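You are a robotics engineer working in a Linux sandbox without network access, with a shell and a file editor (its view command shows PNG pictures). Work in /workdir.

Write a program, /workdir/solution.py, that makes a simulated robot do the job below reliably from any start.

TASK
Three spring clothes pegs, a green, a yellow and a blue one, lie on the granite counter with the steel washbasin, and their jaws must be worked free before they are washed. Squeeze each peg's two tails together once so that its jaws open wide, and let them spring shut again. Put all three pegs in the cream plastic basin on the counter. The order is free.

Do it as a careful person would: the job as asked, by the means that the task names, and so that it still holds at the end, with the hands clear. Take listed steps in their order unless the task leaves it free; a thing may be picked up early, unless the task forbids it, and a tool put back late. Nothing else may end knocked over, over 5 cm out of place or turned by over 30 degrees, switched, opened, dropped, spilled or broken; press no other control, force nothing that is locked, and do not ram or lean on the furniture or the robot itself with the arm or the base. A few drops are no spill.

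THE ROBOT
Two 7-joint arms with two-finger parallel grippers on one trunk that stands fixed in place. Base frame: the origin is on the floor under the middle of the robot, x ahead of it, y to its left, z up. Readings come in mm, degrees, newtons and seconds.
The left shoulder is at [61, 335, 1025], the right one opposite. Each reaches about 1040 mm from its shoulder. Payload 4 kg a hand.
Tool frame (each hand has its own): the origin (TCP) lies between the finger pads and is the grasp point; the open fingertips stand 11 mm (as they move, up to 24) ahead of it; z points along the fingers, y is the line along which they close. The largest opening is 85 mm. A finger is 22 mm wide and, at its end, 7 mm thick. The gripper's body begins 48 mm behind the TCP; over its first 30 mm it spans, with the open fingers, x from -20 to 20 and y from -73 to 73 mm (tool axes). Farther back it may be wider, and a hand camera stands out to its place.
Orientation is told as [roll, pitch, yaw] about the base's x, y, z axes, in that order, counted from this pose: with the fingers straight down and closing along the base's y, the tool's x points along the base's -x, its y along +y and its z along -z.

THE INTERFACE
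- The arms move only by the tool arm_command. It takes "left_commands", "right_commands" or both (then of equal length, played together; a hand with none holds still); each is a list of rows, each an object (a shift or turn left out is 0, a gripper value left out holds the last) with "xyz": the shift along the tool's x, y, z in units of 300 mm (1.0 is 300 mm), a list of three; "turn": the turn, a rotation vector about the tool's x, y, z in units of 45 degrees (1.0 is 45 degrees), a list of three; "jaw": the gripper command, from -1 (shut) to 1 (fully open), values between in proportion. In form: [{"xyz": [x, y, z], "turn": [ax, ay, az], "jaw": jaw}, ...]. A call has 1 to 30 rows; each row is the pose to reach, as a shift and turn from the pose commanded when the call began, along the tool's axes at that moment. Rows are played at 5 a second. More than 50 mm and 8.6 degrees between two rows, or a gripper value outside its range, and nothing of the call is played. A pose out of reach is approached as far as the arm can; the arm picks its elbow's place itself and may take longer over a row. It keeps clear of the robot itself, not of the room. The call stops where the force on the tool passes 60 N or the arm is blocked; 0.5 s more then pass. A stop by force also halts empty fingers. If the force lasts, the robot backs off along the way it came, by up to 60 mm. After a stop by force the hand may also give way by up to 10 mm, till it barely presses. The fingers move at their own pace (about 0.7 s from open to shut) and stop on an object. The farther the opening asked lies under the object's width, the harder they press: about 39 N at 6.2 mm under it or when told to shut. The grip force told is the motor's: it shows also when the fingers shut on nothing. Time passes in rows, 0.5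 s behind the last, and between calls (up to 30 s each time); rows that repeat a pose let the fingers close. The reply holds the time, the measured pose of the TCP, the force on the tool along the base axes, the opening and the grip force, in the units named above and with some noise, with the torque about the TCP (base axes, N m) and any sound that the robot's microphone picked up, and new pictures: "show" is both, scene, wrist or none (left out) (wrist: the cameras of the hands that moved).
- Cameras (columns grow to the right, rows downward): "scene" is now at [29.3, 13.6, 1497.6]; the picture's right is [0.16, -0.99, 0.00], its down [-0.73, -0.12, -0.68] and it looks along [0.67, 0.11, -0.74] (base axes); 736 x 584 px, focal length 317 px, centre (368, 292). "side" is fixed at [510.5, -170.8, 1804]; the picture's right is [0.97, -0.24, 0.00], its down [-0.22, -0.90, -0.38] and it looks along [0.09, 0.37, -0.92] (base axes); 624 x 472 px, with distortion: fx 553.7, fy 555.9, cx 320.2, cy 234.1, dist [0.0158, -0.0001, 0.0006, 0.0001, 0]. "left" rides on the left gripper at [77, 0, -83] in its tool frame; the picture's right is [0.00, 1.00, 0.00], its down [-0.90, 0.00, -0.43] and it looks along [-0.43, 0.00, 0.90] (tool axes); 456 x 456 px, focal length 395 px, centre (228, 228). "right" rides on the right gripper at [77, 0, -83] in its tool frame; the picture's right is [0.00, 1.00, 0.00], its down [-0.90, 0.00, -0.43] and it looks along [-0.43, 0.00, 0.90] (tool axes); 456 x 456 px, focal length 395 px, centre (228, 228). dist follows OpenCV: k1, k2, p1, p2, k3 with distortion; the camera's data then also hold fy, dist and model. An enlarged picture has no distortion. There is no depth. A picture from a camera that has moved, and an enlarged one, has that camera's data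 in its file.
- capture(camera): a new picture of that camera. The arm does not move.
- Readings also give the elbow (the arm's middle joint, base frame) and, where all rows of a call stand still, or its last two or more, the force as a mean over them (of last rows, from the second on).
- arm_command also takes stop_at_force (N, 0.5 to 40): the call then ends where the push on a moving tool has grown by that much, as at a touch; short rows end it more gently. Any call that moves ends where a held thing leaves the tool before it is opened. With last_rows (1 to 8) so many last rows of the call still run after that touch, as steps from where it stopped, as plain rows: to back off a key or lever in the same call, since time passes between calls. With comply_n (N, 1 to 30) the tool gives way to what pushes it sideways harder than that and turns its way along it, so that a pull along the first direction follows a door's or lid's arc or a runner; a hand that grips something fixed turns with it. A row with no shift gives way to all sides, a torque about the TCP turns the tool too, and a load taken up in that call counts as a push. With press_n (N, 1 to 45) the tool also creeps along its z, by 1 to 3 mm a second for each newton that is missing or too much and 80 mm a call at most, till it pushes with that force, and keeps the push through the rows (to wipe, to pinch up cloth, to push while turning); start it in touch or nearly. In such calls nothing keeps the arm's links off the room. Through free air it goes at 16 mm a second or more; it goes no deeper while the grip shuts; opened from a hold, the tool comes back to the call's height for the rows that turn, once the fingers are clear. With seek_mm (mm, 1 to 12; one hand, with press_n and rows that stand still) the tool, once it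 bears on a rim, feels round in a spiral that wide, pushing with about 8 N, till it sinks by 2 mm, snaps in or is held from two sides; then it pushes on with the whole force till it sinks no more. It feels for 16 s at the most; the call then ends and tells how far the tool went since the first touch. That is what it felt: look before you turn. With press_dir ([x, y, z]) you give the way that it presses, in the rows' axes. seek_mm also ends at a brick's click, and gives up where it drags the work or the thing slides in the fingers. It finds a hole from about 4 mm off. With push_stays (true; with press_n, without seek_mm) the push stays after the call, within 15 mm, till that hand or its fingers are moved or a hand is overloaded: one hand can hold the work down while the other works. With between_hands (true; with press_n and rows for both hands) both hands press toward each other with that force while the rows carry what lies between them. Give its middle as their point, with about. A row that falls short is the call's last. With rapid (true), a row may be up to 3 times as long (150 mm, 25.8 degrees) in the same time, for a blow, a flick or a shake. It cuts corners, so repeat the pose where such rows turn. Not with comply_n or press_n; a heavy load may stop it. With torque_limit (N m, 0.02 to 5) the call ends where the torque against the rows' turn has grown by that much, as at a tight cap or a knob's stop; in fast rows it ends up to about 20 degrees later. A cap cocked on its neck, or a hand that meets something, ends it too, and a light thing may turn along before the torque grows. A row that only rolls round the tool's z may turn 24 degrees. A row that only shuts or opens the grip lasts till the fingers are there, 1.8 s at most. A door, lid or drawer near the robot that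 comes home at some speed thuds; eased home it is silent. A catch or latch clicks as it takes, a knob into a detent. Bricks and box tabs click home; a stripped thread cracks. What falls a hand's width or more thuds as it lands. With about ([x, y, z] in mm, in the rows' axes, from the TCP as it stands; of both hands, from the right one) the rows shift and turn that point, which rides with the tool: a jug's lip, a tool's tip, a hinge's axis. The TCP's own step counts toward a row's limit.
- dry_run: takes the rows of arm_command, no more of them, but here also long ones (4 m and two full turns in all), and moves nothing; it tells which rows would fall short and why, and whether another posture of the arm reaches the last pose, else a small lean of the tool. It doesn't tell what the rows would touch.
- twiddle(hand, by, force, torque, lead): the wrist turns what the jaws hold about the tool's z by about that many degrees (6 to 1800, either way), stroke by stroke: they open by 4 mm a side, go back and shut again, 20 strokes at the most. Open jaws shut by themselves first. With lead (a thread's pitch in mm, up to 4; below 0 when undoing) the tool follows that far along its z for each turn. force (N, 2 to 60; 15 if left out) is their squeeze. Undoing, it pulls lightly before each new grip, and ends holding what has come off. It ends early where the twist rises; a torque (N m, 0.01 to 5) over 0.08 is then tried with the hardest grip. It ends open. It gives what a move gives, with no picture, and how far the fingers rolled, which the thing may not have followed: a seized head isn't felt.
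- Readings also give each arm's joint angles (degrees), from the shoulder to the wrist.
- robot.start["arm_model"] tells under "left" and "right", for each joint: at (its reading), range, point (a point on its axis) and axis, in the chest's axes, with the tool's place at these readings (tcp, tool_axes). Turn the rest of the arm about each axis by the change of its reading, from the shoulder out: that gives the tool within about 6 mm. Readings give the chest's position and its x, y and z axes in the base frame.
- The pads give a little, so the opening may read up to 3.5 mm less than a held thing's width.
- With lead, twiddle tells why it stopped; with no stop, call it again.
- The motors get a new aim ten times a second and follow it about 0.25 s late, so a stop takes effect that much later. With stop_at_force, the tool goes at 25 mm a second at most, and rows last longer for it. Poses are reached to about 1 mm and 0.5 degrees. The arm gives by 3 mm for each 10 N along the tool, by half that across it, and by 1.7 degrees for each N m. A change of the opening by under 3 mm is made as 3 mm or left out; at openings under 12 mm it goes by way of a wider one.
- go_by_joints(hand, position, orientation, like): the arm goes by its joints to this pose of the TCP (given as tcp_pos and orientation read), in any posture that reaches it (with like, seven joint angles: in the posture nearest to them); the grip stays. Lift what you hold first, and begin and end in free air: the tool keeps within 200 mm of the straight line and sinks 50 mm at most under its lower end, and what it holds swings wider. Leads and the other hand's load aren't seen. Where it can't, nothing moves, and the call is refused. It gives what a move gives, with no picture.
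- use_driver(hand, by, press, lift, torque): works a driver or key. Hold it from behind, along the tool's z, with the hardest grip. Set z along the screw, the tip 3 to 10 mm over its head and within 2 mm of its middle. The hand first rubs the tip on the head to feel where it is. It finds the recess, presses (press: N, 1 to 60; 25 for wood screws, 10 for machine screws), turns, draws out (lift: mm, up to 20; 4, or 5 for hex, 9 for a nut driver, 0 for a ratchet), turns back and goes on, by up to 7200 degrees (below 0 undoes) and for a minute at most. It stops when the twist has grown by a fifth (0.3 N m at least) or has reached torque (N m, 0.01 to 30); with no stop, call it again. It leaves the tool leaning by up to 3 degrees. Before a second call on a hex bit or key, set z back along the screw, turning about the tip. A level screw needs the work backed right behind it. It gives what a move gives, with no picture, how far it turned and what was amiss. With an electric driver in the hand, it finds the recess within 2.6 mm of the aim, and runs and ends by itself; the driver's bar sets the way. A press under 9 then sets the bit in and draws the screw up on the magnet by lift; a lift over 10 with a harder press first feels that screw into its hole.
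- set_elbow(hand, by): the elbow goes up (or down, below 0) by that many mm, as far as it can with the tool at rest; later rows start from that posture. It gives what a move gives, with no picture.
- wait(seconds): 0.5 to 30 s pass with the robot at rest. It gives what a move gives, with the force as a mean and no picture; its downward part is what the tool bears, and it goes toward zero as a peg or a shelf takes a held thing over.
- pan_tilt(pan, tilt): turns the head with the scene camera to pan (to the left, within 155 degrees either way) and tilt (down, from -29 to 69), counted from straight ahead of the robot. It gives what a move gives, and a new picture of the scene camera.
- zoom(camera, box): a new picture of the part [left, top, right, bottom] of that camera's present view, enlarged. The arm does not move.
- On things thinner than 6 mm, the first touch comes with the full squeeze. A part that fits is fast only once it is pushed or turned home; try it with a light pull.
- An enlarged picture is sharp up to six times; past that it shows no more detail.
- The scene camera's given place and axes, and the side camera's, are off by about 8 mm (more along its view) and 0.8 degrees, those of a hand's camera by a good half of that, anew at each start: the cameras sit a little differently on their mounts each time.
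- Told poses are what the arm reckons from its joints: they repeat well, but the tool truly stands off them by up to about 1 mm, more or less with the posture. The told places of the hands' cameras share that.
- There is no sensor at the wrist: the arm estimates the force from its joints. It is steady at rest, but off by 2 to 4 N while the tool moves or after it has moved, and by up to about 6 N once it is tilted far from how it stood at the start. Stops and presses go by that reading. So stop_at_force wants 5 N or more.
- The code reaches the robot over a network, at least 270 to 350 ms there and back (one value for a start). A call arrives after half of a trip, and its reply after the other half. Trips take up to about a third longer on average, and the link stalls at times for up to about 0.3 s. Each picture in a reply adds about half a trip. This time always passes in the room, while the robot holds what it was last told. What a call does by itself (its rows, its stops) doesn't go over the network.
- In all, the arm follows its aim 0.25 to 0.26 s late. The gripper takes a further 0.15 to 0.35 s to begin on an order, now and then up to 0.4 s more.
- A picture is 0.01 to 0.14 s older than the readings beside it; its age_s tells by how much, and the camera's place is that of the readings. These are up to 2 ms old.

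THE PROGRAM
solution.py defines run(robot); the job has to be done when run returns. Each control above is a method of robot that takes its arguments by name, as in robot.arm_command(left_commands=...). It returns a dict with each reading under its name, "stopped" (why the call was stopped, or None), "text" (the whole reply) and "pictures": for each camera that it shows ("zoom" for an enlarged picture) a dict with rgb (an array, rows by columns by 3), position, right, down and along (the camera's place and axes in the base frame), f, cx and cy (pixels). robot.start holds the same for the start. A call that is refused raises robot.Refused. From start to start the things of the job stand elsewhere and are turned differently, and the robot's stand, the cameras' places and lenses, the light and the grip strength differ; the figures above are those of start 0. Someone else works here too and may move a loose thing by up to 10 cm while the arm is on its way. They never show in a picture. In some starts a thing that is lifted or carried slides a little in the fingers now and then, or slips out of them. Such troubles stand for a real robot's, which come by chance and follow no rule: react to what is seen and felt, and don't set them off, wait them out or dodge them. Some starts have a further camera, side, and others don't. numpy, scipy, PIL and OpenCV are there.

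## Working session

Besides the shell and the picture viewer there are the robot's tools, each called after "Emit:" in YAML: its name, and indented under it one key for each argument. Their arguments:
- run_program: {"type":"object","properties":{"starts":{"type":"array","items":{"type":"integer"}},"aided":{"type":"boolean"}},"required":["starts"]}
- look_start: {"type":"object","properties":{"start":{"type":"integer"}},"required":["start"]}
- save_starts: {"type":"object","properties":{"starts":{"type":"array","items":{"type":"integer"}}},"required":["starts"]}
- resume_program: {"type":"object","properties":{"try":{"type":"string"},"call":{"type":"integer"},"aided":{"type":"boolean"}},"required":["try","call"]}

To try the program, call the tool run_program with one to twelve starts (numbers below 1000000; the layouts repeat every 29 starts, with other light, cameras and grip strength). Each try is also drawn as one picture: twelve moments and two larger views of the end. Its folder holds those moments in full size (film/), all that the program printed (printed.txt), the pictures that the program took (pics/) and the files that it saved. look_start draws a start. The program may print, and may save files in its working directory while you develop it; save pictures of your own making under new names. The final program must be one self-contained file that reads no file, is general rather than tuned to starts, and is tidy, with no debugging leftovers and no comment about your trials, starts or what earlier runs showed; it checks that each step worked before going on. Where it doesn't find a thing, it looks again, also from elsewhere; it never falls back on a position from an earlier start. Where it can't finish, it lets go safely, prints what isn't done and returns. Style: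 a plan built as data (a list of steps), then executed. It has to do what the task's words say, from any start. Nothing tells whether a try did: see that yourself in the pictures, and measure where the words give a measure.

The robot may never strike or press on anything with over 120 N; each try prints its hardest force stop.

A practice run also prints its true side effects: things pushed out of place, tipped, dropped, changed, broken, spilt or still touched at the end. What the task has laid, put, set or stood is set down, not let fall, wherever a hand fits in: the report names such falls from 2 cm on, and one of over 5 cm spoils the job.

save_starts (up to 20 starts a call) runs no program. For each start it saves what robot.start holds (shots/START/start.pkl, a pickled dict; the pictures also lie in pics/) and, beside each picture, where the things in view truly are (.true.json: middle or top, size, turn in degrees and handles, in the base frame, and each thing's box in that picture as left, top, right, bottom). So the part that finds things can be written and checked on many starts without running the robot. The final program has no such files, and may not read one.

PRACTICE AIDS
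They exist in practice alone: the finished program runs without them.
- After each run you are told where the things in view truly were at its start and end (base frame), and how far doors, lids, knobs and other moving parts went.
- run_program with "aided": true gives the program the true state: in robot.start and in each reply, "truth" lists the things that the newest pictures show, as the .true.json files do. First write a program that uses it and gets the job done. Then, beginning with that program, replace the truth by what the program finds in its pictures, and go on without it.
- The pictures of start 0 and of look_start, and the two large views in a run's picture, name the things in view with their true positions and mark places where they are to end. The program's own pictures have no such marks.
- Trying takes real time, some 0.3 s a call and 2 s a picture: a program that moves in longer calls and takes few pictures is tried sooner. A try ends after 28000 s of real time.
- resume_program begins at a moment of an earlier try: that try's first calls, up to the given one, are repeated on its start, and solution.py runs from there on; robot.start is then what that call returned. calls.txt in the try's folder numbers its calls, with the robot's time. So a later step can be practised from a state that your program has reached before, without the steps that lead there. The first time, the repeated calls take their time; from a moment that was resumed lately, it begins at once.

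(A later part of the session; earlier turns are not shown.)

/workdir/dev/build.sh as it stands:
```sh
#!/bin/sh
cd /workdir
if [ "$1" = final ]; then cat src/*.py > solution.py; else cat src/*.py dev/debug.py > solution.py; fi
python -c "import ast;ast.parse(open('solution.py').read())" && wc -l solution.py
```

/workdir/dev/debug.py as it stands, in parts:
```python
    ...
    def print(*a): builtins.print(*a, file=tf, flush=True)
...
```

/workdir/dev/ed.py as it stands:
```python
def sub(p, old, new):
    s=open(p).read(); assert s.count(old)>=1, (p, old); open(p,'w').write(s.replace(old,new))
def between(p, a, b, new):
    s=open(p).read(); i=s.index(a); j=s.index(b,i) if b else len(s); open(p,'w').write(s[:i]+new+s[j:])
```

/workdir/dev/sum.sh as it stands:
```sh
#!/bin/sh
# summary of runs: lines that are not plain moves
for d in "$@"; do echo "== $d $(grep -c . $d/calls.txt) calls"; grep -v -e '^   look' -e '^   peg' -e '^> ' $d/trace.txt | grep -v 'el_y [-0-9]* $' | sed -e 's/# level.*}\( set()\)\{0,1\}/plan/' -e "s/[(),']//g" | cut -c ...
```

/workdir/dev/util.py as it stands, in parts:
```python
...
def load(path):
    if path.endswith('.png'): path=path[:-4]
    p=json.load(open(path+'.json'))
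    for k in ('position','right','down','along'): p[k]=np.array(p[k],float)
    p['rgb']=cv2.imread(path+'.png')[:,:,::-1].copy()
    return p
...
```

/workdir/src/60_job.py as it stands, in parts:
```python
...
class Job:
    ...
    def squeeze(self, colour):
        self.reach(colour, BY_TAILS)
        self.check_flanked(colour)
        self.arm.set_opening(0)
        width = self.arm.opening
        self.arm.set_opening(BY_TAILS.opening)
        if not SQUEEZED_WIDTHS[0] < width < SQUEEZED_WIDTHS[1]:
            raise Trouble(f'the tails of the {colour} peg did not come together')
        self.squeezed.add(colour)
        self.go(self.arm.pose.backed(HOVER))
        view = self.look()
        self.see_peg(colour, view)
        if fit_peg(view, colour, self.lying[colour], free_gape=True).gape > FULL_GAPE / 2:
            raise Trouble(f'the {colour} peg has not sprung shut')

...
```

```bash
cd /workdir; dev/sum.sh runs/019_*; python - <<'EOF'
import pickle,cv2,numpy as np
ims=[]
for r in ('runs/019_start45','runs/019_start46'):
    L=pickle.load(open(r+'/log.pkl','rb')); im=L[-1][1]['rgb'][:,:,::-1]
    ims.append(cv2.resize(im[130:330,130:330],(500,500),interpolation=cv2.INTER_CUBIC))
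cv2.imwrite('v/a.png',np.hstack(ims))
EOF
```

```text
== runs/019_start45 147 calls
plan [squeeze yellow put_in_basin yellow squeeze blue put_in_basin blue squeeze green put_in_basin green]
# basin was [815.9  62.7 859.5] is now [815.   63.4 859.5]
put_in_basin: INDUCED lay
plan [put_in_basin blue squeeze green put_in_basin green]
   .316.5 [829.2  58.7 902.1] y160 p27 r0 w14.4 F [-1.6 -1.5  3.5] el_y 255 stopped in row 17 left hand: the force on the tool changed by as much as was asked; the commanded pose now lies on the rows line as fa
plan []
All three pegs are squeezed and lie in the basin.
== runs/019_start46 148 calls
plan [squeeze blue put_in_basin blue squeeze yellow put_in_basin yellow squeeze green put_in_basin green]
# basin was [815.7  12.4 860. ] is now [814.8  12.2 860. ]
put_in_basin: INDUCED lay
plan [put_in_basin yellow squeeze green put_in_basin green]
   .312.6 [826.3   7.5 902.9] y157 p27 r0 w14.5 F [0.6 0.3 1.7] el_y 208 stopped in row 17 left hand: the force on the tool changed by as much as was asked; the commanded pose now lies on the rows line as far a
plan []
All three pegs are squeezed and lie in the basin.
```

View /workdir/v/a.png

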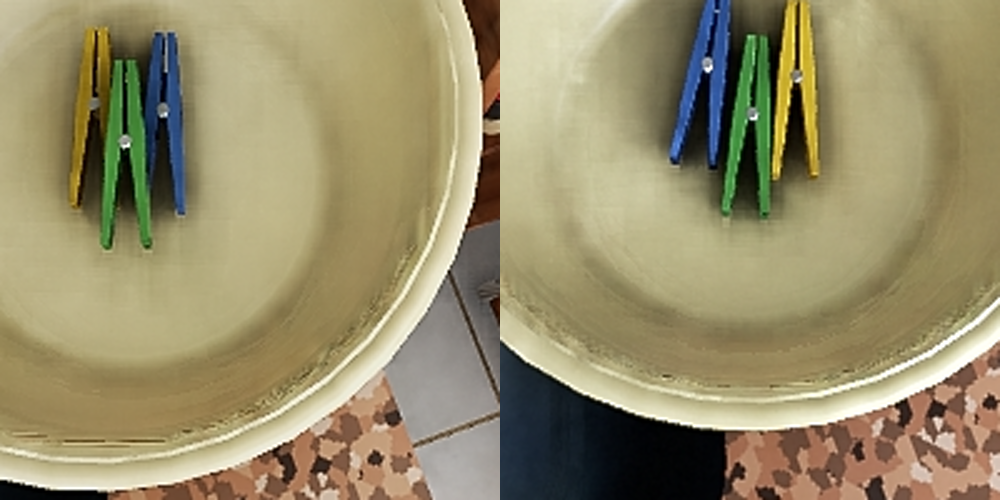

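```bash
cd /workdir && for r in runs/019_start45 runs/019_start46; do grep -e '^# level' $r/trace.txt | cut -c1-200; done; grep -n -A22 'INDUCED lay' runs/019_start45/trace.txt | head -5; awk '/INDUCED lay/{f=1} f&&/^> put_in_basin/{g=1} g{print; if(++n>16)exit}' runs/019_start45/trace.txt | cut -c1-150
```

```text
# level 859.5 [815.9  62.7 859.5] {'green': '[528.8 274.3 859.5] 50.0 m0.92', 'yellow': '[534.2  22.7 859.5] 312.1 m0.84', 'blue': '[505.3 186.1 859.5] 335.3 m0.90'} set() [('squeeze', 'yellow'), ('pu
# level 859.5 [816.4  63.5 859.5] {'green': '[528.9 274.1 859.5] 49.9 m0.92', 'blue': '[720.7  99.8 859.5] 296.9 m0.88'} {'yellow'} [('put_in_basin', 'blue'), ('squeeze', 'green'), ('put_in_basin', 'g
# level 859.5 [820.6  60.6 859.5] {} {'yellow', 'green', 'blue'} []
# level 860.0 [815.7  12.4 860. ] {'green': '[521.8 242.5 860. ] 343.9 m0.91', 'yellow': '[553.6 170.6 860. ] 161.5 m0.88', 'blue': '[568.1  -9.2 860. ] 359.8 m0.89'} set() [('squeeze', 'blue'), ('put
# level 860.0 [815.5  11.8 860. ] {'green': '[521.6 242.6 860. ] 344.0 m0.91', 'yellow': '[702.7 -31.7 860. ] 11.1 m0.88'} {'blue'} [('put_in_basin', 'yellow'), ('squeeze', 'green'), ('put_in_basin', 
# level 860.0 [815.3  11.5 860. ] {} {'green', 'yellow', 'blue'} []
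86:put_in_basin: INDUCED lay
87-> let_go
88-   .177.2 [701.9  61.4 881.8] (y-180 p62 r-1) w22.8 F [-0.8  0.   4. ] el_y 201 
89-   .180.4 [ 450.4   57.8 1013.3] (y-179 p62 r0) w22.8 F [1.5 0.3 3.1] el_y 233 
90-   .182.5 [ 450.2   57.9 1095.3] (y-179 p62 r0) w22.8 F [0.7 0.6 1.2] el_y 290 
> put_in_basin blue
   .225.7 [ 696.8  148.  1094.6] (y117 p43 r0) w85.3 F [ 0.5 -0.4 -0.7] el_y 338 
   .228.1 [ 696.6  147.8 1094.5] (y117 p43 r0) w22.8 F [ 0.5 -1.2 -0.9] el_y 338 
   .230.6 [696.9 147.6 937.7] (y117 p43 r0) w22.8 F [-0.4  0.  -0.3] el_y 353 
   look 26
   peg [720.7  99.8 859.5] 296.9 m0.88
   .237.5 [717.7 104.5 886.1] (y117 p43 r0) w22.8 F [0.  0.8 0.9] el_y 336 
   look 27
   .240.0 [717.8 104.7 886.5] (y117 p43 r0) w14.8 F [0.2 0.7 1.5] el_y 336 
   .242.0 [703.  134.2 921.4] (y117 p43 r0) w14.8 F [-0.1 -0.4  2. ] el_y 350 
   .244.2 [620.6  58.3 927.3] (y145 p35 r2) w14.8 F [0.4 0.3 0.3] el_y 228 
   .246.5 [635.5  61.6 931.5] (y170 p27 r0) w14.8 F [-0.5 -1.   3.2] el_y 94 
   .249.7 [ 774.7   62.5 1018.4] (y161 p30 r0) w14.8 F [ 0.3 -0.1  0.7] el_y 141 
   look 28
   .252.3 [818.2  46.7 940.2] (y160 p30 r0) w14.8 F [ 0.9 -1.3  3. ] el_y 130 
   .256.9 [839.1  39.4 901.1] (y160 p30 r0) w14.8 F [1.1 0.4 2.3] el_y 131 
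   .259.0 [840.2  39.9 901.3] (y160 p30 r0) w23.2 F [ 1.1 -0.5  1.1] el_y 132 
```

```bash
cd /workdir && dev/build.sh final && rm -rf dev/src_v4 && cp -r src dev/src_v4 && grep -n -i -E "debug|trace|start [0-9]|trial|run [0-9]|open\(|pickle|truth|TODO" solution.py; sed -n '20,34p' runs/019_start46/calls.txt | cut -c1-250; ls runs/019_start46 runs/019_start46/pics | head -30; sed -n '/^class Step/,/def take_stock/p' solution.py | head -60
```

```text
1099 solution.py
20 57.9 s capture
21 60.2 s arm_command
22 62.2 s arm_command
23 64.0 s arm_command
24 64.3 s capture
25 66.5 s arm_command
26 68.7 s arm_command
27 69.0 s capture
28 75.4 s arm_command
29 75.7 s capture
30 77.9 s arm_command
31 79.8 s arm_command
32 81.5 s arm_command
33 83.1 s arm_command
34 86.5 s arm_command
runs/019_start46:
calls.txt
film
film.png
log.pkl
pics
printed.txt
solution.py
trace.txt

runs/019_start46/pics:
000_left.json
000_left.png
000_right.json
000_right.png
000_scene.json
000_scene.png
000_side.json
000_side.png
005_left.json
005_left.png
008_left.json
008_left.png
011_left.json
011_left.png
013_left.json
013_left.png
016_left.json
016_left.png
018_left.json
class Step(NamedTuple):
    action: str                 # a method of Job
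    colour: str = ''


class Job:
    """The steps, and what is known of the room."""

    def __init__(self, robot):
        self.robot, self.arm = robot, Arm(robot, 'left')
        self.mount = self.level = self.basin = self.counter = None
        self.lying, self.in_basin, self.squeezed = {}, set(), set()
        self.hemmed_in = None   # the peg at which the last step has failed for lack of room
        self.failures = collections.Counter()
        self.trail = []         # the poses through which the held peg has come

    # ---- seeing

    def look(self):
        picture = self.robot.capture(camera='left')['pictures']['left']
        return View(picture, self.arm.pose, self.arm.opening, np.zeros(6) if self.mount is None else self.mount)

    def look_from(self, pose):
        self.swing(pose)
        return self.look()

    def survey(self):
        """Find the counter, the basin and the pegs; look from more places if something is missing."""
        self.rise()
        self.arm.set_opening(FULL_OPENING)
        views = [self.look_from(pose) for pose in SURVEY]
        if self.mount is None:
            self.mount, self.level = calibrate(views)
        self.lying, self.counter = {}, None
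        for pose in SEARCH:
            if self.take_stock(views):
                return
            views.append(self.look_from(pose))
        if not self.take_stock(views) and self.counter is None:
            raise Trouble('the cream basin is not in sight')

    def take_stock(self, views):
```

```bash
cd /workdir && python3 - <<'EOF'
import sys; sys.path.insert(0,'dev')
from ed import *
sub('src/60_job.py', '''        self.squeezed.add(colour)
''', '''        self.squeezed.add(colour)
        print(f'The tails of the {colour} peg were squeezed together to {width:.1f} mm.')
''')
EOF
dev/build.sh final && cp src/60_job.py dev/src_v4/
```

```text
1100 solution.py
```

Emit:
run_program:
  starts: [20,21,22,23,24,25,26,27,28,100,205,555]

```text
start 20: the program ran to its end; ended at 310 s after 132 calls; force stops 0; side effects: none; picture: runs/020_start20/film.png
truly, at the start (base frame, mm): clothes peg jaw middle [544.0, 37.0, 866.0], turned to -0.0 degrees (shut 0.0, open 17.0); clothes peg middle [544.0, 47.0, 866.0], turned -6.0 degrees; small basin middle [765.0, 12.0, 913.0], turned -90.0 degrees; clothes peg jaw middle [481.0, 142.0, 866.0], turned to -0.0 degrees (shut 0.0, open 17.0); clothes peg middle [491.0, 143.0, 866.0], turned -90.0 degrees; clothes peg jaw middle [452.0, 126.0, 866.0], turned to -0.0 degrees (shut 0.0, open 17.0); clothes peg middle [462.0, 126.0, 866.0], turned -99.0 degrees; body lotion pump middle [497.0, 456.0, 1030.0], slid to -0.0 (shut 0.0, open 13.0); soap sliver middle [525.0, 87.0, 863.0], turned -60.0 degrees; hand wash pump middle [575.0, 459.0, 1000.0], slid to -0.0 (shut 0.0, open 13.0); body lotion bottle middle [500.0, 460.0, 933.0], turned -40.0 degrees; nail brush middle [547.0, 384.0, 888.0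], turned -28.0 degrees
truly, at the end (base frame, mm): clothes peg jaw middle [795.0, 9.0, 870.0], turned to -0.0 degrees (shut 0.0, open 17.0); clothes peg middle [797.0, 18.0, 870.0], turned -23.0 degrees; small basin middle [765.0, 12.0, 913.0], turned -90.0 degrees; clothes peg jaw middle [775.0, -14.0, 870.0], turned to -0.0 degrees (shut 0.0, open 17.0); clothes peg middle [778.0, -5.0, 870.0], turned -24.0 degrees; clothes peg jaw middle [772.0, 4.0, 881.0], turned to -0.0 degrees (shut 0.0, open 17.0); clothes peg middle [775.0, 13.0, 881.0], turned -23.0 degrees; lid middle [994.0, 38.0, 1090.0], turned -65.0 degrees; soap sliver middle [525.0, 87.0, 863.0], turned -60.0 degrees; disinfectant bottle middle [994.0, 38.0, 979.0], turned -65.0 degrees; washbasin tap middle [757.0, 430.0, 1071.0], turned to 0.0 degrees (shut 0.0, open 120.0); sponge middle [1015.0, 148.0, 894.0]; small pot middle [965.0, 288.0, 898.0], turned -65.0 degrees; soap box middle [915.0, -322.0, 1050.0], turned -80.0 degrees; small brush middle [881.0, 372.0, 870.0], turned -65.0 degrees; lid middle [940.0, 425.0, 1090.0], turned -48.0 degrees
truly, parts that move: clothes peg jaw turns from 0 (shut) to 17 (open) degrees: -0 at the start, -0 to -0 on the way, -0 at the end; clothes peg jaw turns from 0 (shut) to 17 (open) degrees: -0 at the start, -0 to -0 on the way, -0 at the end; clothes peg jaw turns from 0 (shut) to 17 (open) degrees: -0 at the start, -0 to -0 on the way, -0 at the end; body lotion pump slides from 0 (shut) to 13 (open) mm: -0 at the start, -0 to -0 on the way, -0 at the end; hand wash pump slides from 0 (shut) to 13 (open) mm: -0 at the start, -0 to -0 on the way, -0 at the end; washbasin tap turns from 0 (shut) to 120 (open) degrees: 0 at the start, 0 to 0 on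 the way, 0 at the end; clothes peg jaw turns from 0 (shut) to 17 (open) degrees: 17 at the start, 17 to 17 on the way, 17 at the end; clothes peg jaw turns from 0 (shut) to 17 (open) degrees: -0 at the start, -0 to -0 on the way, -0 at the end
The tails of the green peg were squeezed together to 8.0 mm.
squeeze: the yellow peg is not between the fingers
The tails of the yellow peg were squeezed together to 8.4 mm.
The tails of the blue peg were squeezed together to 8.0 mm.
All three pegs are squeezed and lie in the basin.

start 21: the program ran to its end; ended at 254 s after 111 calls; force stops 0; side effects: none; picture: runs/020_start21/film.png
truly, at the start (base frame, mm): clothes peg jaw middle [520.0, 207.0, 866.0], turned to -0.0 degrees (shut 0.0, open 17.0); clothes peg middle [527.0, 212.0, 866.0], turned -62.0 degrees; small basin middle [765.0, 62.0, 913.0], turned -90.0 degrees; clothes peg jaw middle [457.0, 34.0, 866.0], turned to -0.0 degrees (shut 0.0, open 17.0); clothes peg middle [458.0, 44.0, 866.0], turned -11.0 degrees; clothes peg jaw middle [539.0, 46.0, 866.0], turned to -0.0 degrees (shut 0.0, open 17.0); clothes peg middle [548.0, 49.0, 866.0], turned -74.0 degrees; body lotion pump middle [497.0, 506.0, 1030.0], slid to -0.0 (shut 0.0, open 13.0); hand wash pump middle [574.0, 509.0, 1000.0], slid to -0.0 (shut 0.0, open 13.0); body lotion bottle middle [500.0, 510.0, 933.0], turned -40.0 degrees; soap sliver middle [525.0, 137.0, 863.0], turned -60.0 degrees; nail brush middle [547.0, 434.0, 888.0], turned -28.0 degrees; hand wash bottle middle [575.0, 512.0, 918.0], turned -10.0 degrees
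truly, at the end (base frame, mm): clothes peg jaw middle [779.0, 36.0, 870.0], turned to -0.0 degrees (shut 0.0, open 17.0); clothes peg middle [781.0, 46.0, 870.0], turned -21.0 degrees; small basin middle [765.0, 62.0, 913.0], turned -90.0 degrees; clothes peg jaw middle [773.0, 55.0, 881.0], turned to -0.0 degrees (shut 0.0, open 17.0); clothes peg middle [775.0, 64.0, 881.0], turned -20.0 degrees; clothes peg jaw middle [793.0, 63.0, 870.0], turned to -0.0 degrees (shut 0.0, open 17.0); clothes peg middle [795.0, 72.0, 870.0], turned -20.0 degrees; soap sliver middle [525.0, 137.0, 863.0], turned -60.0 degrees; disinfectant bottle middle [994.0, 88.0, 979.0], turned -65.0 degrees; soap box middle [915.0, -272.0, 1050.0], turned -80.0 degrees; wooden spatula middle [855.0, -300.0, 1032.0], turned -85.0 degrees; sponge middle [1015.0, 198.0, 894.0]; pocket comb middle [877.0, -300.0, 1293.0], turned -90.0 degrees; washbasin tap middle [757.0, 480.0, 1071.0], turned to 0.0 degrees (shut 0.0, open 120.0)
truly, parts that move: clothes peg jaw turns from 0 (shut) to 17 (open) degrees: -0 at the start, -0 to 17 on the way, -0 at the end; clothes peg jaw turns from 0 (shut) to 17 (open) degrees: -0 at the start, -0 to -0 on the way, -0 at the end; clothes peg jaw turns from 0 (shut) to 17 (open) degrees: -0 at the start, -0 to -0 on the way, -0 at the end; body lotion pump slides from 0 (shut) to 13 (open) mm: -0 at the start, -0 to -0 on the way, -0 at the end; hand wash pump slides from 0 (shut) to 13 (open) mm: -0 at the start, -0 to -0 on the way, -0 at the end; washbasin tap turns from 0 (shut) to 120 (open) degrees: 0 at the start, 0 to 0 on the way, 0 at the end; clothes peg jaw turns from 0 (shut) to 17 (open) degrees: 17 at the start, 17 to 17 on the way, 17 at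 the end; clothes peg jaw turns from 0 (shut) to 17 (open) degrees: -0 at the start, -0 to -0 on the way, -0 at the end
The tails of the blue peg were squeezed together to 8.0 mm.
The tails of the green peg were squeezed together to 8.0 mm.
The tails of the yellow peg were squeezed together to 8.3 mm.
All three pegs are squeezed and lie in the basin.

start 22: the program ran to its end; ended at 402 s after 170 calls; force stops 0; side effects: none; picture: runs/020_start22/film.png
truly, at the start (base frame, mm): clothes peg jaw middle [541.0, 276.0, 866.0], turned to -0.0 degrees (shut 0.0, open 17.0); clothes peg middle [541.0, 266.0, 866.0], turned 172.0 degrees; small basin middle [815.0, 62.0, 913.0], turned -90.0 degrees; clothes peg jaw middle [613.0, 90.0, 866.0], turned to -0.0 degrees (shut 0.0, open 17.0); clothes peg middle [610.0, 82.0, 866.0], turned 152.0 degrees; clothes peg jaw middle [522.0, 17.0, 866.0], turned to -0.0 degrees (shut 0.0, open 17.0); clothes peg middle [521.0, 27.0, 866.0], turned -2.0 degrees; body lotion pump middle [547.0, 506.0, 1030.0], slid to -0.0 (shut 0.0, open 13.0); soap sliver middle [575.0, 137.0, 863.0], turned -60.0 degrees
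truly, at the end (base frame, mm): clothes peg jaw middle [830.0, 59.0, 876.0], turned to -0.0 degrees (shut 0.0, open 17.0); clothes peg middle [828.0, 60.0, 867.0], turned -23.0 degrees; small basin middle [815.0, 62.0, 913.0], turned -90.0 degrees; clothes peg jaw middle [844.0, 79.0, 870.0], turned to -0.0 degrees (shut 0.0, open 17.0); clothes peg middle [842.0, 69.0, 870.0], turned 157.0 degrees; clothes peg jaw middle [832.0, 32.0, 870.0], turned to -0.0 degrees (shut 0.0, open 17.0); clothes peg middle [834.0, 41.0, 870.0], turned -19.0 degrees; soap sliver middle [575.0, 137.0, 863.0], turned -60.0 degrees; lid middle [1044.0, 88.0, 1090.0], turned -65.0 degrees; disinfectant bottle middle [1044.0, 88.0, 979.0], turned -65.0 degrees; wooden spatula middle [905.0, -300.0, 1032.0], turned -85.0 degrees; soap box middle [965.0, -272.0, 1050.0], turned -80.0 degrees; washbasin tap middle [807.0, 480.0, 1071.0], turned to 0.0 degrees (shut 0.0, open 120.0)
truly, parts that move: clothes peg jaw turns from 0 (shut) to 17 (open) degrees: -0 at the start, -0 to -0 on the way, -0 at the end; clothes peg jaw turns from 0 (shut) to 17 (open) degrees: -0 at the start, -0 to 17 on the way, -0 at the end; clothes peg jaw turns from 0 (shut) to 17 (open) degrees: -0 at the start, -0 to -0 on the way, -0 at the end; body lotion pump slides from 0 (shut) to 13 (open) mm: -0 at the start, -0 to -0 on the way, -0 at the end; hand wash pump slides from 0 (shut) to 13 (open) mm: -0 at the start, -0 to -0 on the way, -0 at the end; washbasin tap turns from 0 (shut) to 120 (open) degrees: 0 at the start, 0 to 0 on the way, 0 at the end; clothes peg jaw turns from 0 (shut) to 17 (open) degrees: -0 at the start, -0 to -0 on the way, -0 at the end; clothes peg jaw turns from 0 (shut) to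 17 (open) degrees: -0 at the start, -0 to -0 on the way, -0 at the end
The tails of the yellow peg were squeezed together to 8.0 mm.
The tails of the blue peg were squeezed together to 8.0 mm.
squeeze: the green peg is not between the fingers
The tails of the green peg were squeezed together to 8.0 mm.
put_in_basin: the peg has slipped out
All three pegs are squeezed and lie in the basin.

start 23: the program ran to its end; ended at 265 s after 111 calls; force stops 0; side effects: none; picture: runs/020_start23/film.png
truly, at the start (base frame, mm): clothes peg jaw middle [485.0, 229.0, 866.0], turned to -0.0 degrees (shut 0.0, open 17.0); clothes peg middle [478.0, 236.0, 866.0], turned 37.0 degrees; small basin middle [765.0, 12.0, 913.0], turned -90.0 degrees; clothes peg jaw middle [549.0, 0.0, 866.0], turned to -0.0 degrees (shut 0.0, open 17.0); clothes peg middle [558.0, 5.0, 866.0], turned -70.0 degrees; clothes peg jaw middle [483.0, -3.0, 866.0], turned to -0.0 degrees (shut 0.0, open 17.0); clothes peg middle [492.0, -6.0, 866.0], turned -114.0 degrees; body lotion pump middle [497.0, 456.0, 1030.0], slid to -0.0 (shut 0.0, open 13.0); hand wash pump middle [575.0, 459.0, 1000.0], slid to -0.0 (shut 0.0, open 13.0); body lotion bottle middle [500.0, 460.0, 933.0], turned -40.0 degrees; nail brush middle [547.0, 384.0, 888.0], turned -28.0 degrees; soap sliver middle [525.0, 87.0, 863.0], turned -60.0 degrees; hand wash bottle middle [575.0, 462.0, 918.0], turned -10.0 degrees; washbasin tap middle [757.0, 430.0, 1071.0], turned to 0.0 degrees (shut 0.0, open 120.0); round soap cake middle [685.0, 436.0, 905.0], turned -90.0 degrees; soap tub middle [685.0, 436.0, 890.0], turned -90.0 degrees
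truly, at the end (base frame, mm): clothes peg jaw middle [774.0, 2.0, 881.0], turned to -0.0 degrees (shut 0.0, open 17.0); clothes peg middle [776.0, 11.0, 881.0], turned -24.0 degrees; small basin middle [765.0, 12.0, 913.0], turned -90.0 degrees; clothes peg jaw middle [792.0, 10.0, 870.0], turned to -0.0 degrees (shut 0.0, open 17.0); clothes peg middle [795.0, 19.0, 870.0], turned -26.0 degrees; clothes peg jaw middle [782.0, -17.0, 870.0], turned to -0.0 degrees (shut 0.0, open 17.0); clothes peg middle [785.0, -8.0, 870.0], turned -26.0 degrees; lid middle [994.0, 38.0, 1090.0], turned -65.0 degrees; soap sliver middle [525.0, 87.0, 863.0], turned -60.0 degrees; disinfectant bottle middle [994.0, 38.0, 979.0], turned -65.0 degrees; washbasin tap middle [757.0, 430.0, 1071.0], turned to 0.0 degrees (shut 0.0, open 120.0); sponge middle [1015.0, 148.0, 894.0]; small pot middle [965.0, 288.0, 898.0], turned -65.0 degrees; soap box middle [915.0, -322.0, 1050.0], turned -80.0 degrees; lid middle [940.0, 425.0, 1090.0], turned -48.0 degrees; small brush middle [881.0, 372.0, 870.0], turned -65.0 degrees
truly, parts that move: clothes peg jaw turns from 0 (shut) to 17 (open) degrees: -0 at the start, -0 to -0 on the way, -0 at the end; clothes peg jaw turns from 0 (shut) to 17 (open) degrees: -0 at the start, -0 to -0 on the way, -0 at the end; clothes peg jaw turns from 0 (shut) to 17 (open) degrees: -0 at the start, -0 to -0 on the way, -0 at the end; body lotion pump slides from 0 (shut) to 13 (open) mm: -0 at the start, -0 to -0 on the way, -0 at the end; hand wash pump slides from 0 (shut) to 13 (open) mm: -0 at the start, -0 to -0 on the way, -0 at the end; washbasin tap turns from 0 (shut) to 120 (open) degrees: 0 at the start, 0 to 0 on the way, 0 at the end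; clothes peg jaw turns from 0 (shut) to 17 (open) degrees: 17 at the start, 17 to 17 on the way, 17 at the end; clothes peg jaw turns from 0 (shut) to 17 (open) degrees: -0 at the start, -0 to -0 on the way, -0 at the end
The tails of the yellow peg were squeezed together to 8.4 mm.
The tails of the blue peg were squeezed together to 8.1 mm.
The tails of the green peg were squeezed together to 8.1 mm.
All three pegs are squeezed and lie in the basin.

start 24: the program ran to its end; ended at 422 s after 168 calls; force stops 0; side effects: none; picture: runs/020_start24/film.png
truly, at the start (base frame, mm): clothes peg jaw middle [458.0, 318.0, 866.0], turned to -0.0 degrees (shut 0.0, open 17.0); clothes peg middle [449.0, 315.0, 866.0], turned 104.0 degrees; small basin middle [765.0, 12.0, 913.0], turned -90.0 degrees; clothes peg jaw middle [466.0, 109.0, 866.0], turned to -0.0 degrees (shut 0.0, open 17.0); clothes peg middle [457.0, 112.0, 866.0], turned 65.0 degrees; clothes peg jaw middle [518.0, 183.0, 866.0], turned to -0.0 degrees (shut 0.0, open 17.0); clothes peg middle [519.0, 174.0, 866.0], turned -178.0 degrees; body lotion pump middle [497.0, 456.0, 1030.0], slid to -0.0 (shut 0.0, open 13.0); soap sliver middle [525.0, 87.0, 863.0], turned -60.0 degrees; hand wash pump middle [575.0, 459.0, 1000.0], slid to -0.0 (shut 0.0, open 13.0); body lotion bottle middle [500.0, 460.0, 933.0], turned -40.0 degrees; nail brush middle [547.0, 384.0, 888.0], turned -28.0 degrees; hand wash bottle middle [575.0, 462.0, 918.0], turned -10.0 degrees; washbasin tap middle [757.0, 430.0, 1071.0], turned to 0.0 degrees (shut 0.0, open 120.0)
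truly, at the end (base frame, mm): clothes peg jaw middle [777.0, 6.0, 867.0], turned to -0.0 degrees (shut 0.0, open 17.0); clothes peg middle [778.0, 6.0, 876.0], turned 152.0 degrees; small basin middle [765.0, 12.0, 913.0], turned -90.0 degrees; clothes peg jaw middle [782.0, -18.0, 870.0], turned to -0.0 degrees (shut 0.0, open 17.0); clothes peg middle [784.0, -9.0, 870.0], turned -22.0 degrees; clothes peg jaw middle [798.0, 21.0, 876.0], turned to -0.0 degrees (shut 0.0, open 17.0); clothes peg middle [800.0, 20.0, 867.0], turned 139.0 degrees; lid middle [994.0, 38.0, 1090.0], turned -65.0 degrees; soap sliver middle [525.0, 87.0, 863.0], turned -60.0 degrees; disinfectant bottle middle [994.0, 38.0, 979.0], turned -65.0 degrees; washbasin tap middle [757.0, 430.0, 1071.0], turned to 0.0 degrees (shut 0.0, open 120.0); sponge middle [1015.0, 148.0, 894.0]; small pot middle [965.0, 288.0, 898.0], turned -65.0 degrees; soap box middle [915.0, -322.0, 1050.0], turned -80.0 degrees; lid middle [940.0, 425.0, 1090.0], turned -48.0 degrees; small brush middle [881.0, 372.0, 870.0], turned -65.0 degrees
truly, parts that move: clothes peg jaw turns from 0 (shut) to 17 (open) degrees: -0 at the start, -0 to -0 on the way, -0 at the end; clothes peg jaw turns from 0 (shut) to 17 (open) degrees: -0 at the start, -0 to 17 on the way, 17 at the end; clothes peg jaw turns from 0 (shut) to 17 (open) degrees: -0 at the start, -0 to -0 on the way, -0 at the end; body lotion pump slides from 0 (shut) to 13 (open) mm: -0 at the start, -0 to -0 on the way, -0 at the end; hand wash pump slides from 0 (shut) to 13 (open) mm: -0 at the start, -0 to -0 on the way, -0 at the end; washbasin tap turns from 0 (shut) to 120 (open) degrees: 0 at the start, 0 to 0 on the way, 0 at the end;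 clothes peg jaw turns from 0 (shut) to 17 (open) degrees: 17 at the start, 17 to 17 on the way, 17 at the end; clothes peg jaw turns from 0 (shut) to 17 (open) degrees: -0 at the start, -0 to -0 on the way, -0 at the end
The tails of the blue peg were squeezed together to 7.6 mm.
put_in_basin: the peg has slipped out
The tails of the yellow peg were squeezed together to 8.4 mm.
The tails of the green peg were squeezed together to 8.4 mm.
put_in_basin: the peg has slipped out
All three pegs are squeezed and lie in the basin.

start 25: the program ran to its end; ended at 280 s after 112 calls; force stops 0; side effects: none; picture: runs/020_start25/film.png
truly, at the start (base frame, mm): clothes peg jaw middle [473.0, 284.0, 866.0], turned to -0.0 degrees (shut 0.0, open 17.0); clothes peg middle [466.0, 278.0, 866.0], turned 124.0 degrees; small basin middle [765.0, 62.0, 913.0], turned -90.0 degrees; clothes peg jaw middle [612.0, 33.0, 866.0], turned to -0.0 degrees (shut 0.0, open 17.0); clothes peg middle [611.0, 43.0, 866.0], turned 2.0 degrees; clothes peg jaw middle [479.0, 78.0, 866.0], turned to -0.0 degrees (shut 0.0, open 17.0); clothes peg middle [486.0, 71.0, 866.0], turned -145.0 degrees; body lotion pump middle [497.0, 506.0, 1030.0], slid to -0.0 (shut 0.0, open 13.0); soap sliver middle [525.0, 137.0, 863.0], turned -60.0 degrees; hand wash pump middle [575.0, 509.0, 1000.0], slid to -0.0 (shut 0.0, open 13.0); body lotion bottle middle [500.0, 510.0, 933.0], turned -40.0 degrees; nail brush middle [547.0, 434.0, 888.0], turned -28.0 degrees; hand wash bottle middle [575.0, 512.0, 918.0], turned -10.0 degrees; washbasin tap middle [757.0, 480.0, 1071.0], turned to 0.0 degrees (shut 0.0, open 120.0)
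truly, at the end (base frame, mm): clothes peg jaw middle [759.0, 59.0, 867.0], turned to -0.0 degrees (shut 0.0, open 17.0); clothes peg middle [758.0, 59.0, 876.0], turned -13.0 degrees; small basin middle [765.0, 62.0, 913.0], turned -90.0 degrees; clothes peg jaw middle [791.0, 64.0, 870.0], turned to -0.0 degrees (shut 0.0, open 17.0); clothes peg middle [793.0, 73.0, 870.0], turned -18.0 degrees; clothes peg jaw middle [783.0, 42.0, 870.0], turned to -0.0 degrees (shut 0.0, open 17.0); clothes peg middle [781.0, 33.0, 870.0], turned 158.0 degrees; soap sliver middle [525.0, 137.0, 863.0], turned -60.0 degrees; disinfectant bottle middle [994.0, 88.0, 979.0], turned -65.0 degrees; soap box middle [915.0, -272.0, 1050.0], turned -80.0 degrees; wooden spatula middle [855.0, -300.0, 1032.0], turned -85.0 degrees; sponge middle [1015.0, 198.0, 894.0]; pocket comb middle [877.0, -300.0, 1293.0], turned -90.0 degrees; washbasin tap middle [757.0, 480.0, 1071.0], turned to 0.0 degrees (shut 0.0, open 120.0)
truly, parts that move: clothes peg jaw turns from 0 (shut) to 17 (open) degrees: -0 at the start, -0 to -0 on the way, -0 at the end; clothes peg jaw turns from 0 (shut) to 17 (open) degrees: -0 at the start, -0 to -0 on the way, -0 at the end; clothes peg jaw turns from 0 (shut) to 17 (open) degrees: -0 at the start, -0 to -0 on the way, -0 at the end; body lotion pump slides from 0 (shut) to 13 (open) mm: -0 at the start, -0 to -0 on the way, -0 at the end; hand wash pump slides from 0 (shut) to 13 (open) mm: -0 at the start, -0 to -0 on the way, -0 at the end; washbasin tap turns from 0 (shut) to 120 (open) degrees: 0 at the start, 0 to 0 on the way, 0 at the end; clothes peg jaw turns from 0 (shut) to 17 (open) degrees: 17 at the start, 17 to 17 on the way, 17 at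 the end; clothes peg jaw turns from 0 (shut) to 17 (open) degrees: -0 at the start, -0 to -0 on the way, -0 at the end
The tails of the yellow peg were squeezed together to 8.4 mm.
The tails of the blue peg were squeezed together to 7.9 mm.
The tails of the green peg were squeezed together to 7.9 mm.
All three pegs are squeezed and lie in the basin.

start 26: the program ran to its end; ended at 326 s after 134 calls; force stops 0; side effects: none; picture: runs/020_start26/film.png
truly, at the start (base frame, mm): clothes peg jaw middle [464.0, 135.0, 866.0], turned to -0.0 degrees (shut 0.0, open 17.0); clothes peg middle [473.0, 131.0, 866.0], turned -121.0 degrees; small basin middle [765.0, 12.0, 913.0], turned -90.0 degrees; clothes peg jaw middle [620.0, 4.0, 866.0], turned to -0.0 degrees (shut 0.0, open 17.0); clothes peg middle [627.0, 9.0, 866.0], turned -63.0 degrees; clothes peg jaw middle [493.0, 12.0, 866.0], turned to -0.0 degrees (shut 0.0, open 17.0); clothes peg middle [491.0, 22.0, 866.0], turned 5.0 degrees; body lotion pump middle [497.0, 456.0, 1030.0], slid to -0.0 (shut 0.0, open 13.0); hand wash pump middle [575.0, 459.0, 1000.0], slid to -0.0 (shut 0.0, open 13.0); soap sliver middle [525.0, 87.0, 863.0], turned -60.0 degrees; body lotion bottle middle [500.0, 460.0, 933.0], turned -40.0 degrees; nail brush middle [547.0, 384.0, 888.0], turned -28.0 degrees; hand wash bottle middle [575.0, 462.0, 918.0], turned -10.0 degrees; washbasin tap middle [757.0, 430.0, 1071.0], turned to 0.0 degrees (shut 0.0, open 120.0); round soap cake middle [685.0, 436.0, 905.0], turned -90.0 degrees; soap tub middle [685.0, 436.0, 890.0], turned -90.0 degrees
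truly, at the end (base frame, mm): clothes peg jaw middle [788.0, 2.0, 867.0], turned to -0.0 degrees (shut 0.0, open 17.0); clothes peg middle [789.0, 2.0, 876.0], turned 162.0 degrees; small basin middle [765.0, 12.0, 913.0], turned -90.0 degrees; clothes peg jaw middle [782.0, -20.0, 870.0], turned to -0.0 degrees (shut 0.0, open 17.0); clothes peg middle [785.0, -11.0, 870.0], turned -23.0 degrees; clothes peg jaw middle [793.0, 12.0, 870.0], turned to -0.0 degrees (shut 0.0, open 17.0); clothes peg middle [796.0, 21.0, 870.0], turned -25.0 degrees; lid middle [994.0, 38.0, 1090.0], turned -65.0 degrees; soap sliver middle [525.0, 87.0, 863.0], turned -60.0 degrees; disinfectant bottle middle [994.0, 38.0, 979.0], turned -65.0 degrees; washbasin tap middle [757.0, 430.0, 1071.0], turned to 0.0 degrees (shut 0.0, open 120.0); sponge middle [1015.0, 148.0, 894.0]; small pot middle [965.0, 288.0, 898.0], turned -65.0 degrees; soap box middle [915.0, -322.0, 1050.0], turned -80.0 degrees; lid middle [940.0, 425.0, 1090.0], turned -48.0 degrees; small brush middle [881.0, 372.0, 870.0], turned -65.0 degrees
truly, parts that move: clothes peg jaw turns from 0 (shut) to 17 (open) degrees: -0 at the start, -0 to 17 on the way, -0 at the end; clothes peg jaw turns from 0 (shut) to 17 (open) degrees: -0 at the start, -0 to -0 on the way, -0 at the end; clothes peg jaw turns from 0 (shut) to 17 (open) degrees: -0 at the start, -0 to -0 on the way, -0 at the end; body lotion pump slides from 0 (shut) to 13 (open) mm: -0 at the start, -0 to -0 on the way, -0 at the end; hand wash pump slides from 0 (shut) to 13 (open) mm: -0 at the start, -0 to -0 on the way, -0 at the end; washbasin tap turns from 0 (shut) to 120 (open) degrees: 0 at the start, 0 to 0 on the way, 0 at the end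; clothes peg jaw turns from 0 (shut) to 17 (open) degrees: -0 at the start, -0 to -0 on the way, -0 at the end; clothes peg jaw turns from 0 (shut) to 17 (open) degrees: -0 at the start, -0 to -0 on the way, -0 at the end
squeeze: the yellow peg is not between the fingers
The tails of the blue peg were squeezed together to 8.4 mm.
The tails of the yellow peg were squeezed together to 8.1 mm.
The tails of the green peg were squeezed together to 8.1 mm.
All three pegs are squeezed and lie in the basin.

start 27: the program ran to its end; ended at 295 s after 115 calls; force stops 0; side effects: none; picture: runs/020_start27/film.png
truly, at the start (base frame, mm): clothes peg jaw middle [556.0, 235.0, 866.0], turned to -0.0 degrees (shut 0.0, open 17.0); clothes peg middle [559.0, 226.0, 866.0], turned -166.0 degrees; small basin middle [815.0, 12.0, 913.0], turned -90.0 degrees; clothes peg jaw middle [570.0, 157.0, 866.0], turned to -0.0 degrees (shut 0.0, open 17.0); clothes peg middle [580.0, 156.0, 866.0], turned -106.0 degrees; clothes peg jaw middle [528.0, 120.0, 866.0], turned to -0.0 degrees (shut 0.0, open 17.0); clothes peg middle [518.0, 119.0, 866.0], turned 88.0 degrees; body lotion pump middle [547.0, 456.0, 1030.0], slid to -0.0 (shut 0.0, open 13.0); body lotion bottle middle [550.0, 460.0, 933.0], turned -40.0 degrees; hand wash pump middle [625.0, 459.0, 1000.0], slid to -0.0 (shut 0.0, open 13.0); nail brush middle [597.0, 384.0, 888.0], turned -28.0 degrees; soap sliver middle [575.0, 87.0, 863.0], turned -60.0 degrees; hand wash bottle middle [625.0, 462.0, 918.0], turned -10.0 degrees
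truly, at the end (base frame, mm): clothes peg jaw middle [842.0, 6.0, 873.0], turned to -0.0 degrees (shut 0.0, open 17.0); clothes peg middle [840.0, -1.0, 880.0], turned 157.0 degrees; small basin middle [815.0, 12.0, 913.0], turned -90.0 degrees; clothes peg jaw middle [842.0, 14.0, 870.0], turned to -0.0 degrees (shut 0.0, open 17.0); clothes peg middle [845.0, 23.0, 870.0], turned -23.0 degrees; clothes peg jaw middle [833.0, -5.0, 870.0], turned to -0.0 degrees (shut 0.0, open 17.0); clothes peg middle [831.0, -14.0, 870.0], turned 156.0 degrees; soap sliver middle [575.0, 87.0, 863.0], turned -60.0 degrees; lid middle [1044.0, 38.0, 1090.0], turned -65.0 degrees; disinfectant bottle middle [1044.0, 38.0, 979.0], turned -65.0 degrees; washbasin tap middle [807.0, 430.0, 1071.0], turned to 0.0 degrees (shut 0.0, open 120.0); nail brush middle [597.0, 384.0, 888.0], turned -28.0 degrees; hand wash pump middle [625.0, 459.0, 1000.0], slid to -0.0 (shut 0.0, open 13.0); sponge middle [1065.0, 148.0, 894.0]; round soap cake middle [735.0, 436.0, 905.0], turned -90.0 degrees; body lotion pump middle [547.0, 456.0, 1030.0], slid to -0.0 (shut 0.0, open 13.0)
truly, parts that move: clothes peg jaw turns from 0 (shut) to 17 (open) degrees: -0 at the start, -0 to -0 on the way, -0 at the end; clothes peg jaw turns from 0 (shut) to 17 (open) degrees: -0 at the start, -0 to -0 on the way, -0 at the end; clothes peg jaw turns from 0 (shut) to 17 (open) degrees: -0 at the start, -0 to -0 on the way, -0 at the end; body lotion pump slides from 0 (shut) to 13 (open) mm: -0 at the start, -0 to -0 on the way, -0 at the end; hand wash pump slides from 0 (shut) to 13 (open) mm: -0 at the start, -0 to -0 on the way, -0 at the end; washbasin tap turns from 0 (shut) to 120 (open) degrees: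 0 at the start, 0 to 0 on the way, 0 at the end; clothes peg jaw turns from 0 (shut) to 17 (open) degrees: 17 at the start, 17 to 17 on the way, 17 at the end; clothes peg jaw turns from 0 (shut) to 17 (open) degrees: -0 at the start, -0 to -0 on the way, -0 at the end
The tails of the yellow peg were squeezed together to 8.0 mm.
The tails of the blue peg were squeezed together to 8.4 mm.
The tails of the green peg were squeezed together to 8.4 mm.
All three pegs are squeezed and lie in the basin.

start 28: the program ran to its end; ended at 258 s after 110 calls; force stops 0; side effects: none; picture: runs/020_start28/film.png
truly, at the start (base frame, mm): clothes peg jaw middle [460.0, 222.0, 866.0], turned to -0.0 degrees (shut 0.0, open 17.0); clothes peg middle [460.0, 232.0, 866.0], turned -7.0 degrees; small basin middle [765.0, 12.0, 913.0], turned -90.0 degrees; clothes peg jaw middle [562.0, 9.0, 866.0], turned to -0.0 degrees (shut 0.0, open 17.0); clothes peg middle [572.0, 8.0, 866.0], turned -106.0 degrees; clothes peg jaw middle [497.0, 172.0, 866.0], turned to -0.0 degrees (shut 0.0, open 17.0); clothes peg middle [493.0, 164.0, 866.0], turned 147.0 degrees; body lotion pump middle [497.0, 456.0, 1030.0], slid to -0.0 (shut 0.0, open 13.0); hand wash pump middle [574.0, 459.0, 1000.0], slid to -0.0 (shut 0.0, open 13.0); body lotion bottle middle [500.0, 460.0, 933.0], turned -40.0 degrees; nail brush middle [547.0, 384.0, 888.0], turned -28.0 degrees; soap sliver middle [525.0, 87.0, 863.0], turned -60.0 degrees; hand wash bottle middle [575.0, 462.0, 918.0], turned -10.0 degrees; washbasin tap middle [757.0, 430.0, 1071.0], turned to 0.0 degrees (shut 0.0, open 120.0); round soap cake middle [685.0, 436.0, 905.0], turned -90.0 degrees;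 soap tub middle [685.0, 436.0, 890.0], turned -90.0 degrees
truly, at the end (base frame, mm): clothes peg jaw middle [773.0, 5.0, 867.0], turned to -0.0 degrees (shut 0.0, open 17.0); clothes peg middle [772.0, 5.0, 876.0], turned -16.0 degrees; small basin middle [765.0, 12.0, 913.0], turned -90.0 degrees; clothes peg jaw middle [793.0, 11.0, 870.0], turned to -0.0 degrees (shut 0.0, open 17.0); clothes peg middle [795.0, 20.0, 870.0], turned -25.0 degrees; clothes peg jaw middle [778.0, -7.0, 870.0], turned to -0.0 degrees (shut 0.0, open 17.0); clothes peg middle [776.0, -17.0, 870.0], turned 159.0 degrees; lid middle [994.0, 38.0, 1090.0], turned -65.0 degrees; soap sliver middle [525.0, 87.0, 863.0], turned -60.0 degrees; disinfectant bottle middle [994.0, 38.0, 979.0], turned -65.0 degrees; washbasin tap middle [757.0, 430.0, 1071.0], turned to 0.0 degrees (shut 0.0, open 120.0); sponge middle [1015.0, 148.0, 894.0]; small pot middle [965.0, 288.0, 898.0], turned -65.0 degrees; lid middle [940.0, 425.0, 1090.0], turned -48.0 degrees; soap box middle [915.0, -322.0, 1050.0], turned -80.0 degrees; small brush middle [881.0, 373.0, 870.0], turned -65.0 degrees
truly, parts that move: clothes peg jaw turns from 0 (shut) to 17 (open) degrees: -0 at the start, -0 to -0 on the way, -0 at the end; clothes peg jaw turns from 0 (shut) to 17 (open) degrees: -0 at the start, -0 to -0 on the way, -0 at the end; clothes peg jaw turns from 0 (shut) to 17 (open) degrees: -0 at the start, -0 to -0 on the way, -0 at the end; body lotion pump slides from 0 (shut) to 13 (open) mm: -0 at the start, -0 to -0 on the way, -0 at the end; hand wash pump slides from 0 (shut) to 13 (open) mm: -0 at the start, -0 to -0 on the way, -0 at the end; washbasin tap turns from 0 (shut) to 120 (open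) degrees: 0 at the start, 0 to 0 on the way, 0 at the end; clothes peg jaw turns from 0 (shut) to 17 (open) degrees: 17 at the start, 17 to 17 on the way, 17 at the end; clothes peg jaw turns from 0 (shut) to 17 (open) degrees: -0 at the start, -0 to -0 on the way, -0 at the end
The tails of the yellow peg were squeezed together to 8.5 mm.
The tails of the blue peg were squeezed together to 7.8 mm.
The tails of the green peg were squeezed together to 8.5 mm.
All three pegs are squeezed and lie in the basin.

start 100: the program ran to its end; ended at 339 s after 132 calls; force stops 0; side effects: none; picture: runs/020_start100/film.png
truly, at the start (base frame, mm): clothes peg jaw middle [459.0, 218.0, 866.0], turned to -0.0 degrees (shut 0.0, open 17.0); clothes peg middle [454.0, 226.0, 866.0], turned 24.0 degrees; small basin middle [765.0, 12.0, 913.0], turned -90.0 degrees; clothes peg jaw middle [616.0, 32.0, 866.0], turned to -0.0 degrees (shut 0.0, open 17.0); clothes peg middle [626.0, 33.0, 866.0], turned -92.0 degrees; clothes peg jaw middle [488.0, 81.0, 866.0], turned to -0.0 degrees (shut 0.0, open 17.0); clothes peg middle [479.0, 78.0, 866.0], turned 95.0 degrees; body lotion pump middle [497.0, 456.0, 1030.0], slid to -0.0 (shut 0.0, open 13.0); body lotion bottle middle [500.0, 460.0, 933.0], turned -40.0 degrees; nail brush middle [547.0, 384.0, 888.0], turned -28.0 degrees; soap sliver middle [525.0, 87.0, 863.0], turned -60.0 degrees; hand wash bottle middle [575.0, 462.0, 918.0], turned -10.0 degrees; round soap cake middle [685.0, 436.0, 905.0], turned -90.0 degrees; soap tub middle [685.0, 436.0, 890.0], turned -90.0 degrees
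truly, at the end (base frame, mm): clothes peg jaw middle [773.0, 2.0, 870.0], turned to -0.0 degrees (shut 0.0, open 17.0); clothes peg middle [776.0, 11.0, 870.0], turned -23.0 degrees; small basin middle [765.0, 12.0, 913.0], turned -90.0 degrees; clothes peg jaw middle [796.0, 20.0, 870.0], turned to -0.0 degrees (shut 0.0, open 17.0); clothes peg middle [800.0, 29.0, 870.0], turned -33.0 degrees; clothes peg jaw middle [774.0, -18.0, 870.0], turned to -0.0 degrees (shut 0.0, open 17.0); clothes peg middle [773.0, -28.0, 870.0], turned 162.0 degrees; lid middle [994.0, 38.0, 1090.0], turned -65.0 degrees; soap sliver middle [525.0, 87.0, 863.0], turned -60.0 degrees; disinfectant bottle middle [994.0, 38.0, 979.0], turned -65.0 degrees; washbasin tap middle [757.0, 430.0, 1071.0], turned to 0.0 degrees (shut 0.0, open 120.0); sponge middle [1015.0, 148.0, 894.0]; small pot middle [965.0, 288.0, 898.0], turned -65.0 degrees; soap box middle [915.0, -322.0, 1050.0], turned -80.0 degrees; small brush middle [881.0, 372.0, 870.0], turned -65.0 degrees; round soap cake middle [685.0, 436.0, 905.0], turned -90.0 degrees
truly, parts that move: clothes peg jaw turns from 0 (shut) to 17 (open) degrees: -0 at the start, -0 to 17 on the way, -0 at the end; clothes peg jaw turns from 0 (shut) to 17 (open) degrees: -0 at the start, -0 to -0 on the way, -0 at the end; clothes peg jaw turns from 0 (shut) to 17 (open) degrees: -0 at the start, -0 to -0 on the way, -0 at the end; body lotion pump slides from 0 (shut) to 13 (open) mm: -0 at the start, -0 to -0 on the way, -0 at the end; hand wash pump slides from 0 (shut) to 13 (open) mm: -0 at the start, -0 to -0 on the way, -0 at the end; clothes peg jaw turns from 0 (shut) to 17 (open) degrees: 17 at the start, 17 to 17 on the way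, 17 at the end; clothes peg jaw turns from 0 (shut) to 17 (open) degrees: -0 at the start, -0 to -0 on the way, -0 at the end; clothes peg jaw turns from 0 (shut) to 17 (open) degrees: -0 at the start, -0 to -0 on the way, -0 at the end
The tails of the yellow peg were squeezed together to 8.0 mm.
The tails of the blue peg were squeezed together to 8.4 mm.
put_in_basin: the blue peg is not between the fingers
The tails of the green peg were squeezed together to 8.4 mm.
All three pegs are squeezed and lie in the basin.

start 205: the program ran to its end; ended at 332 s after 124 calls; force stops 0; side effects: none; picture: runs/020_start205/film.png
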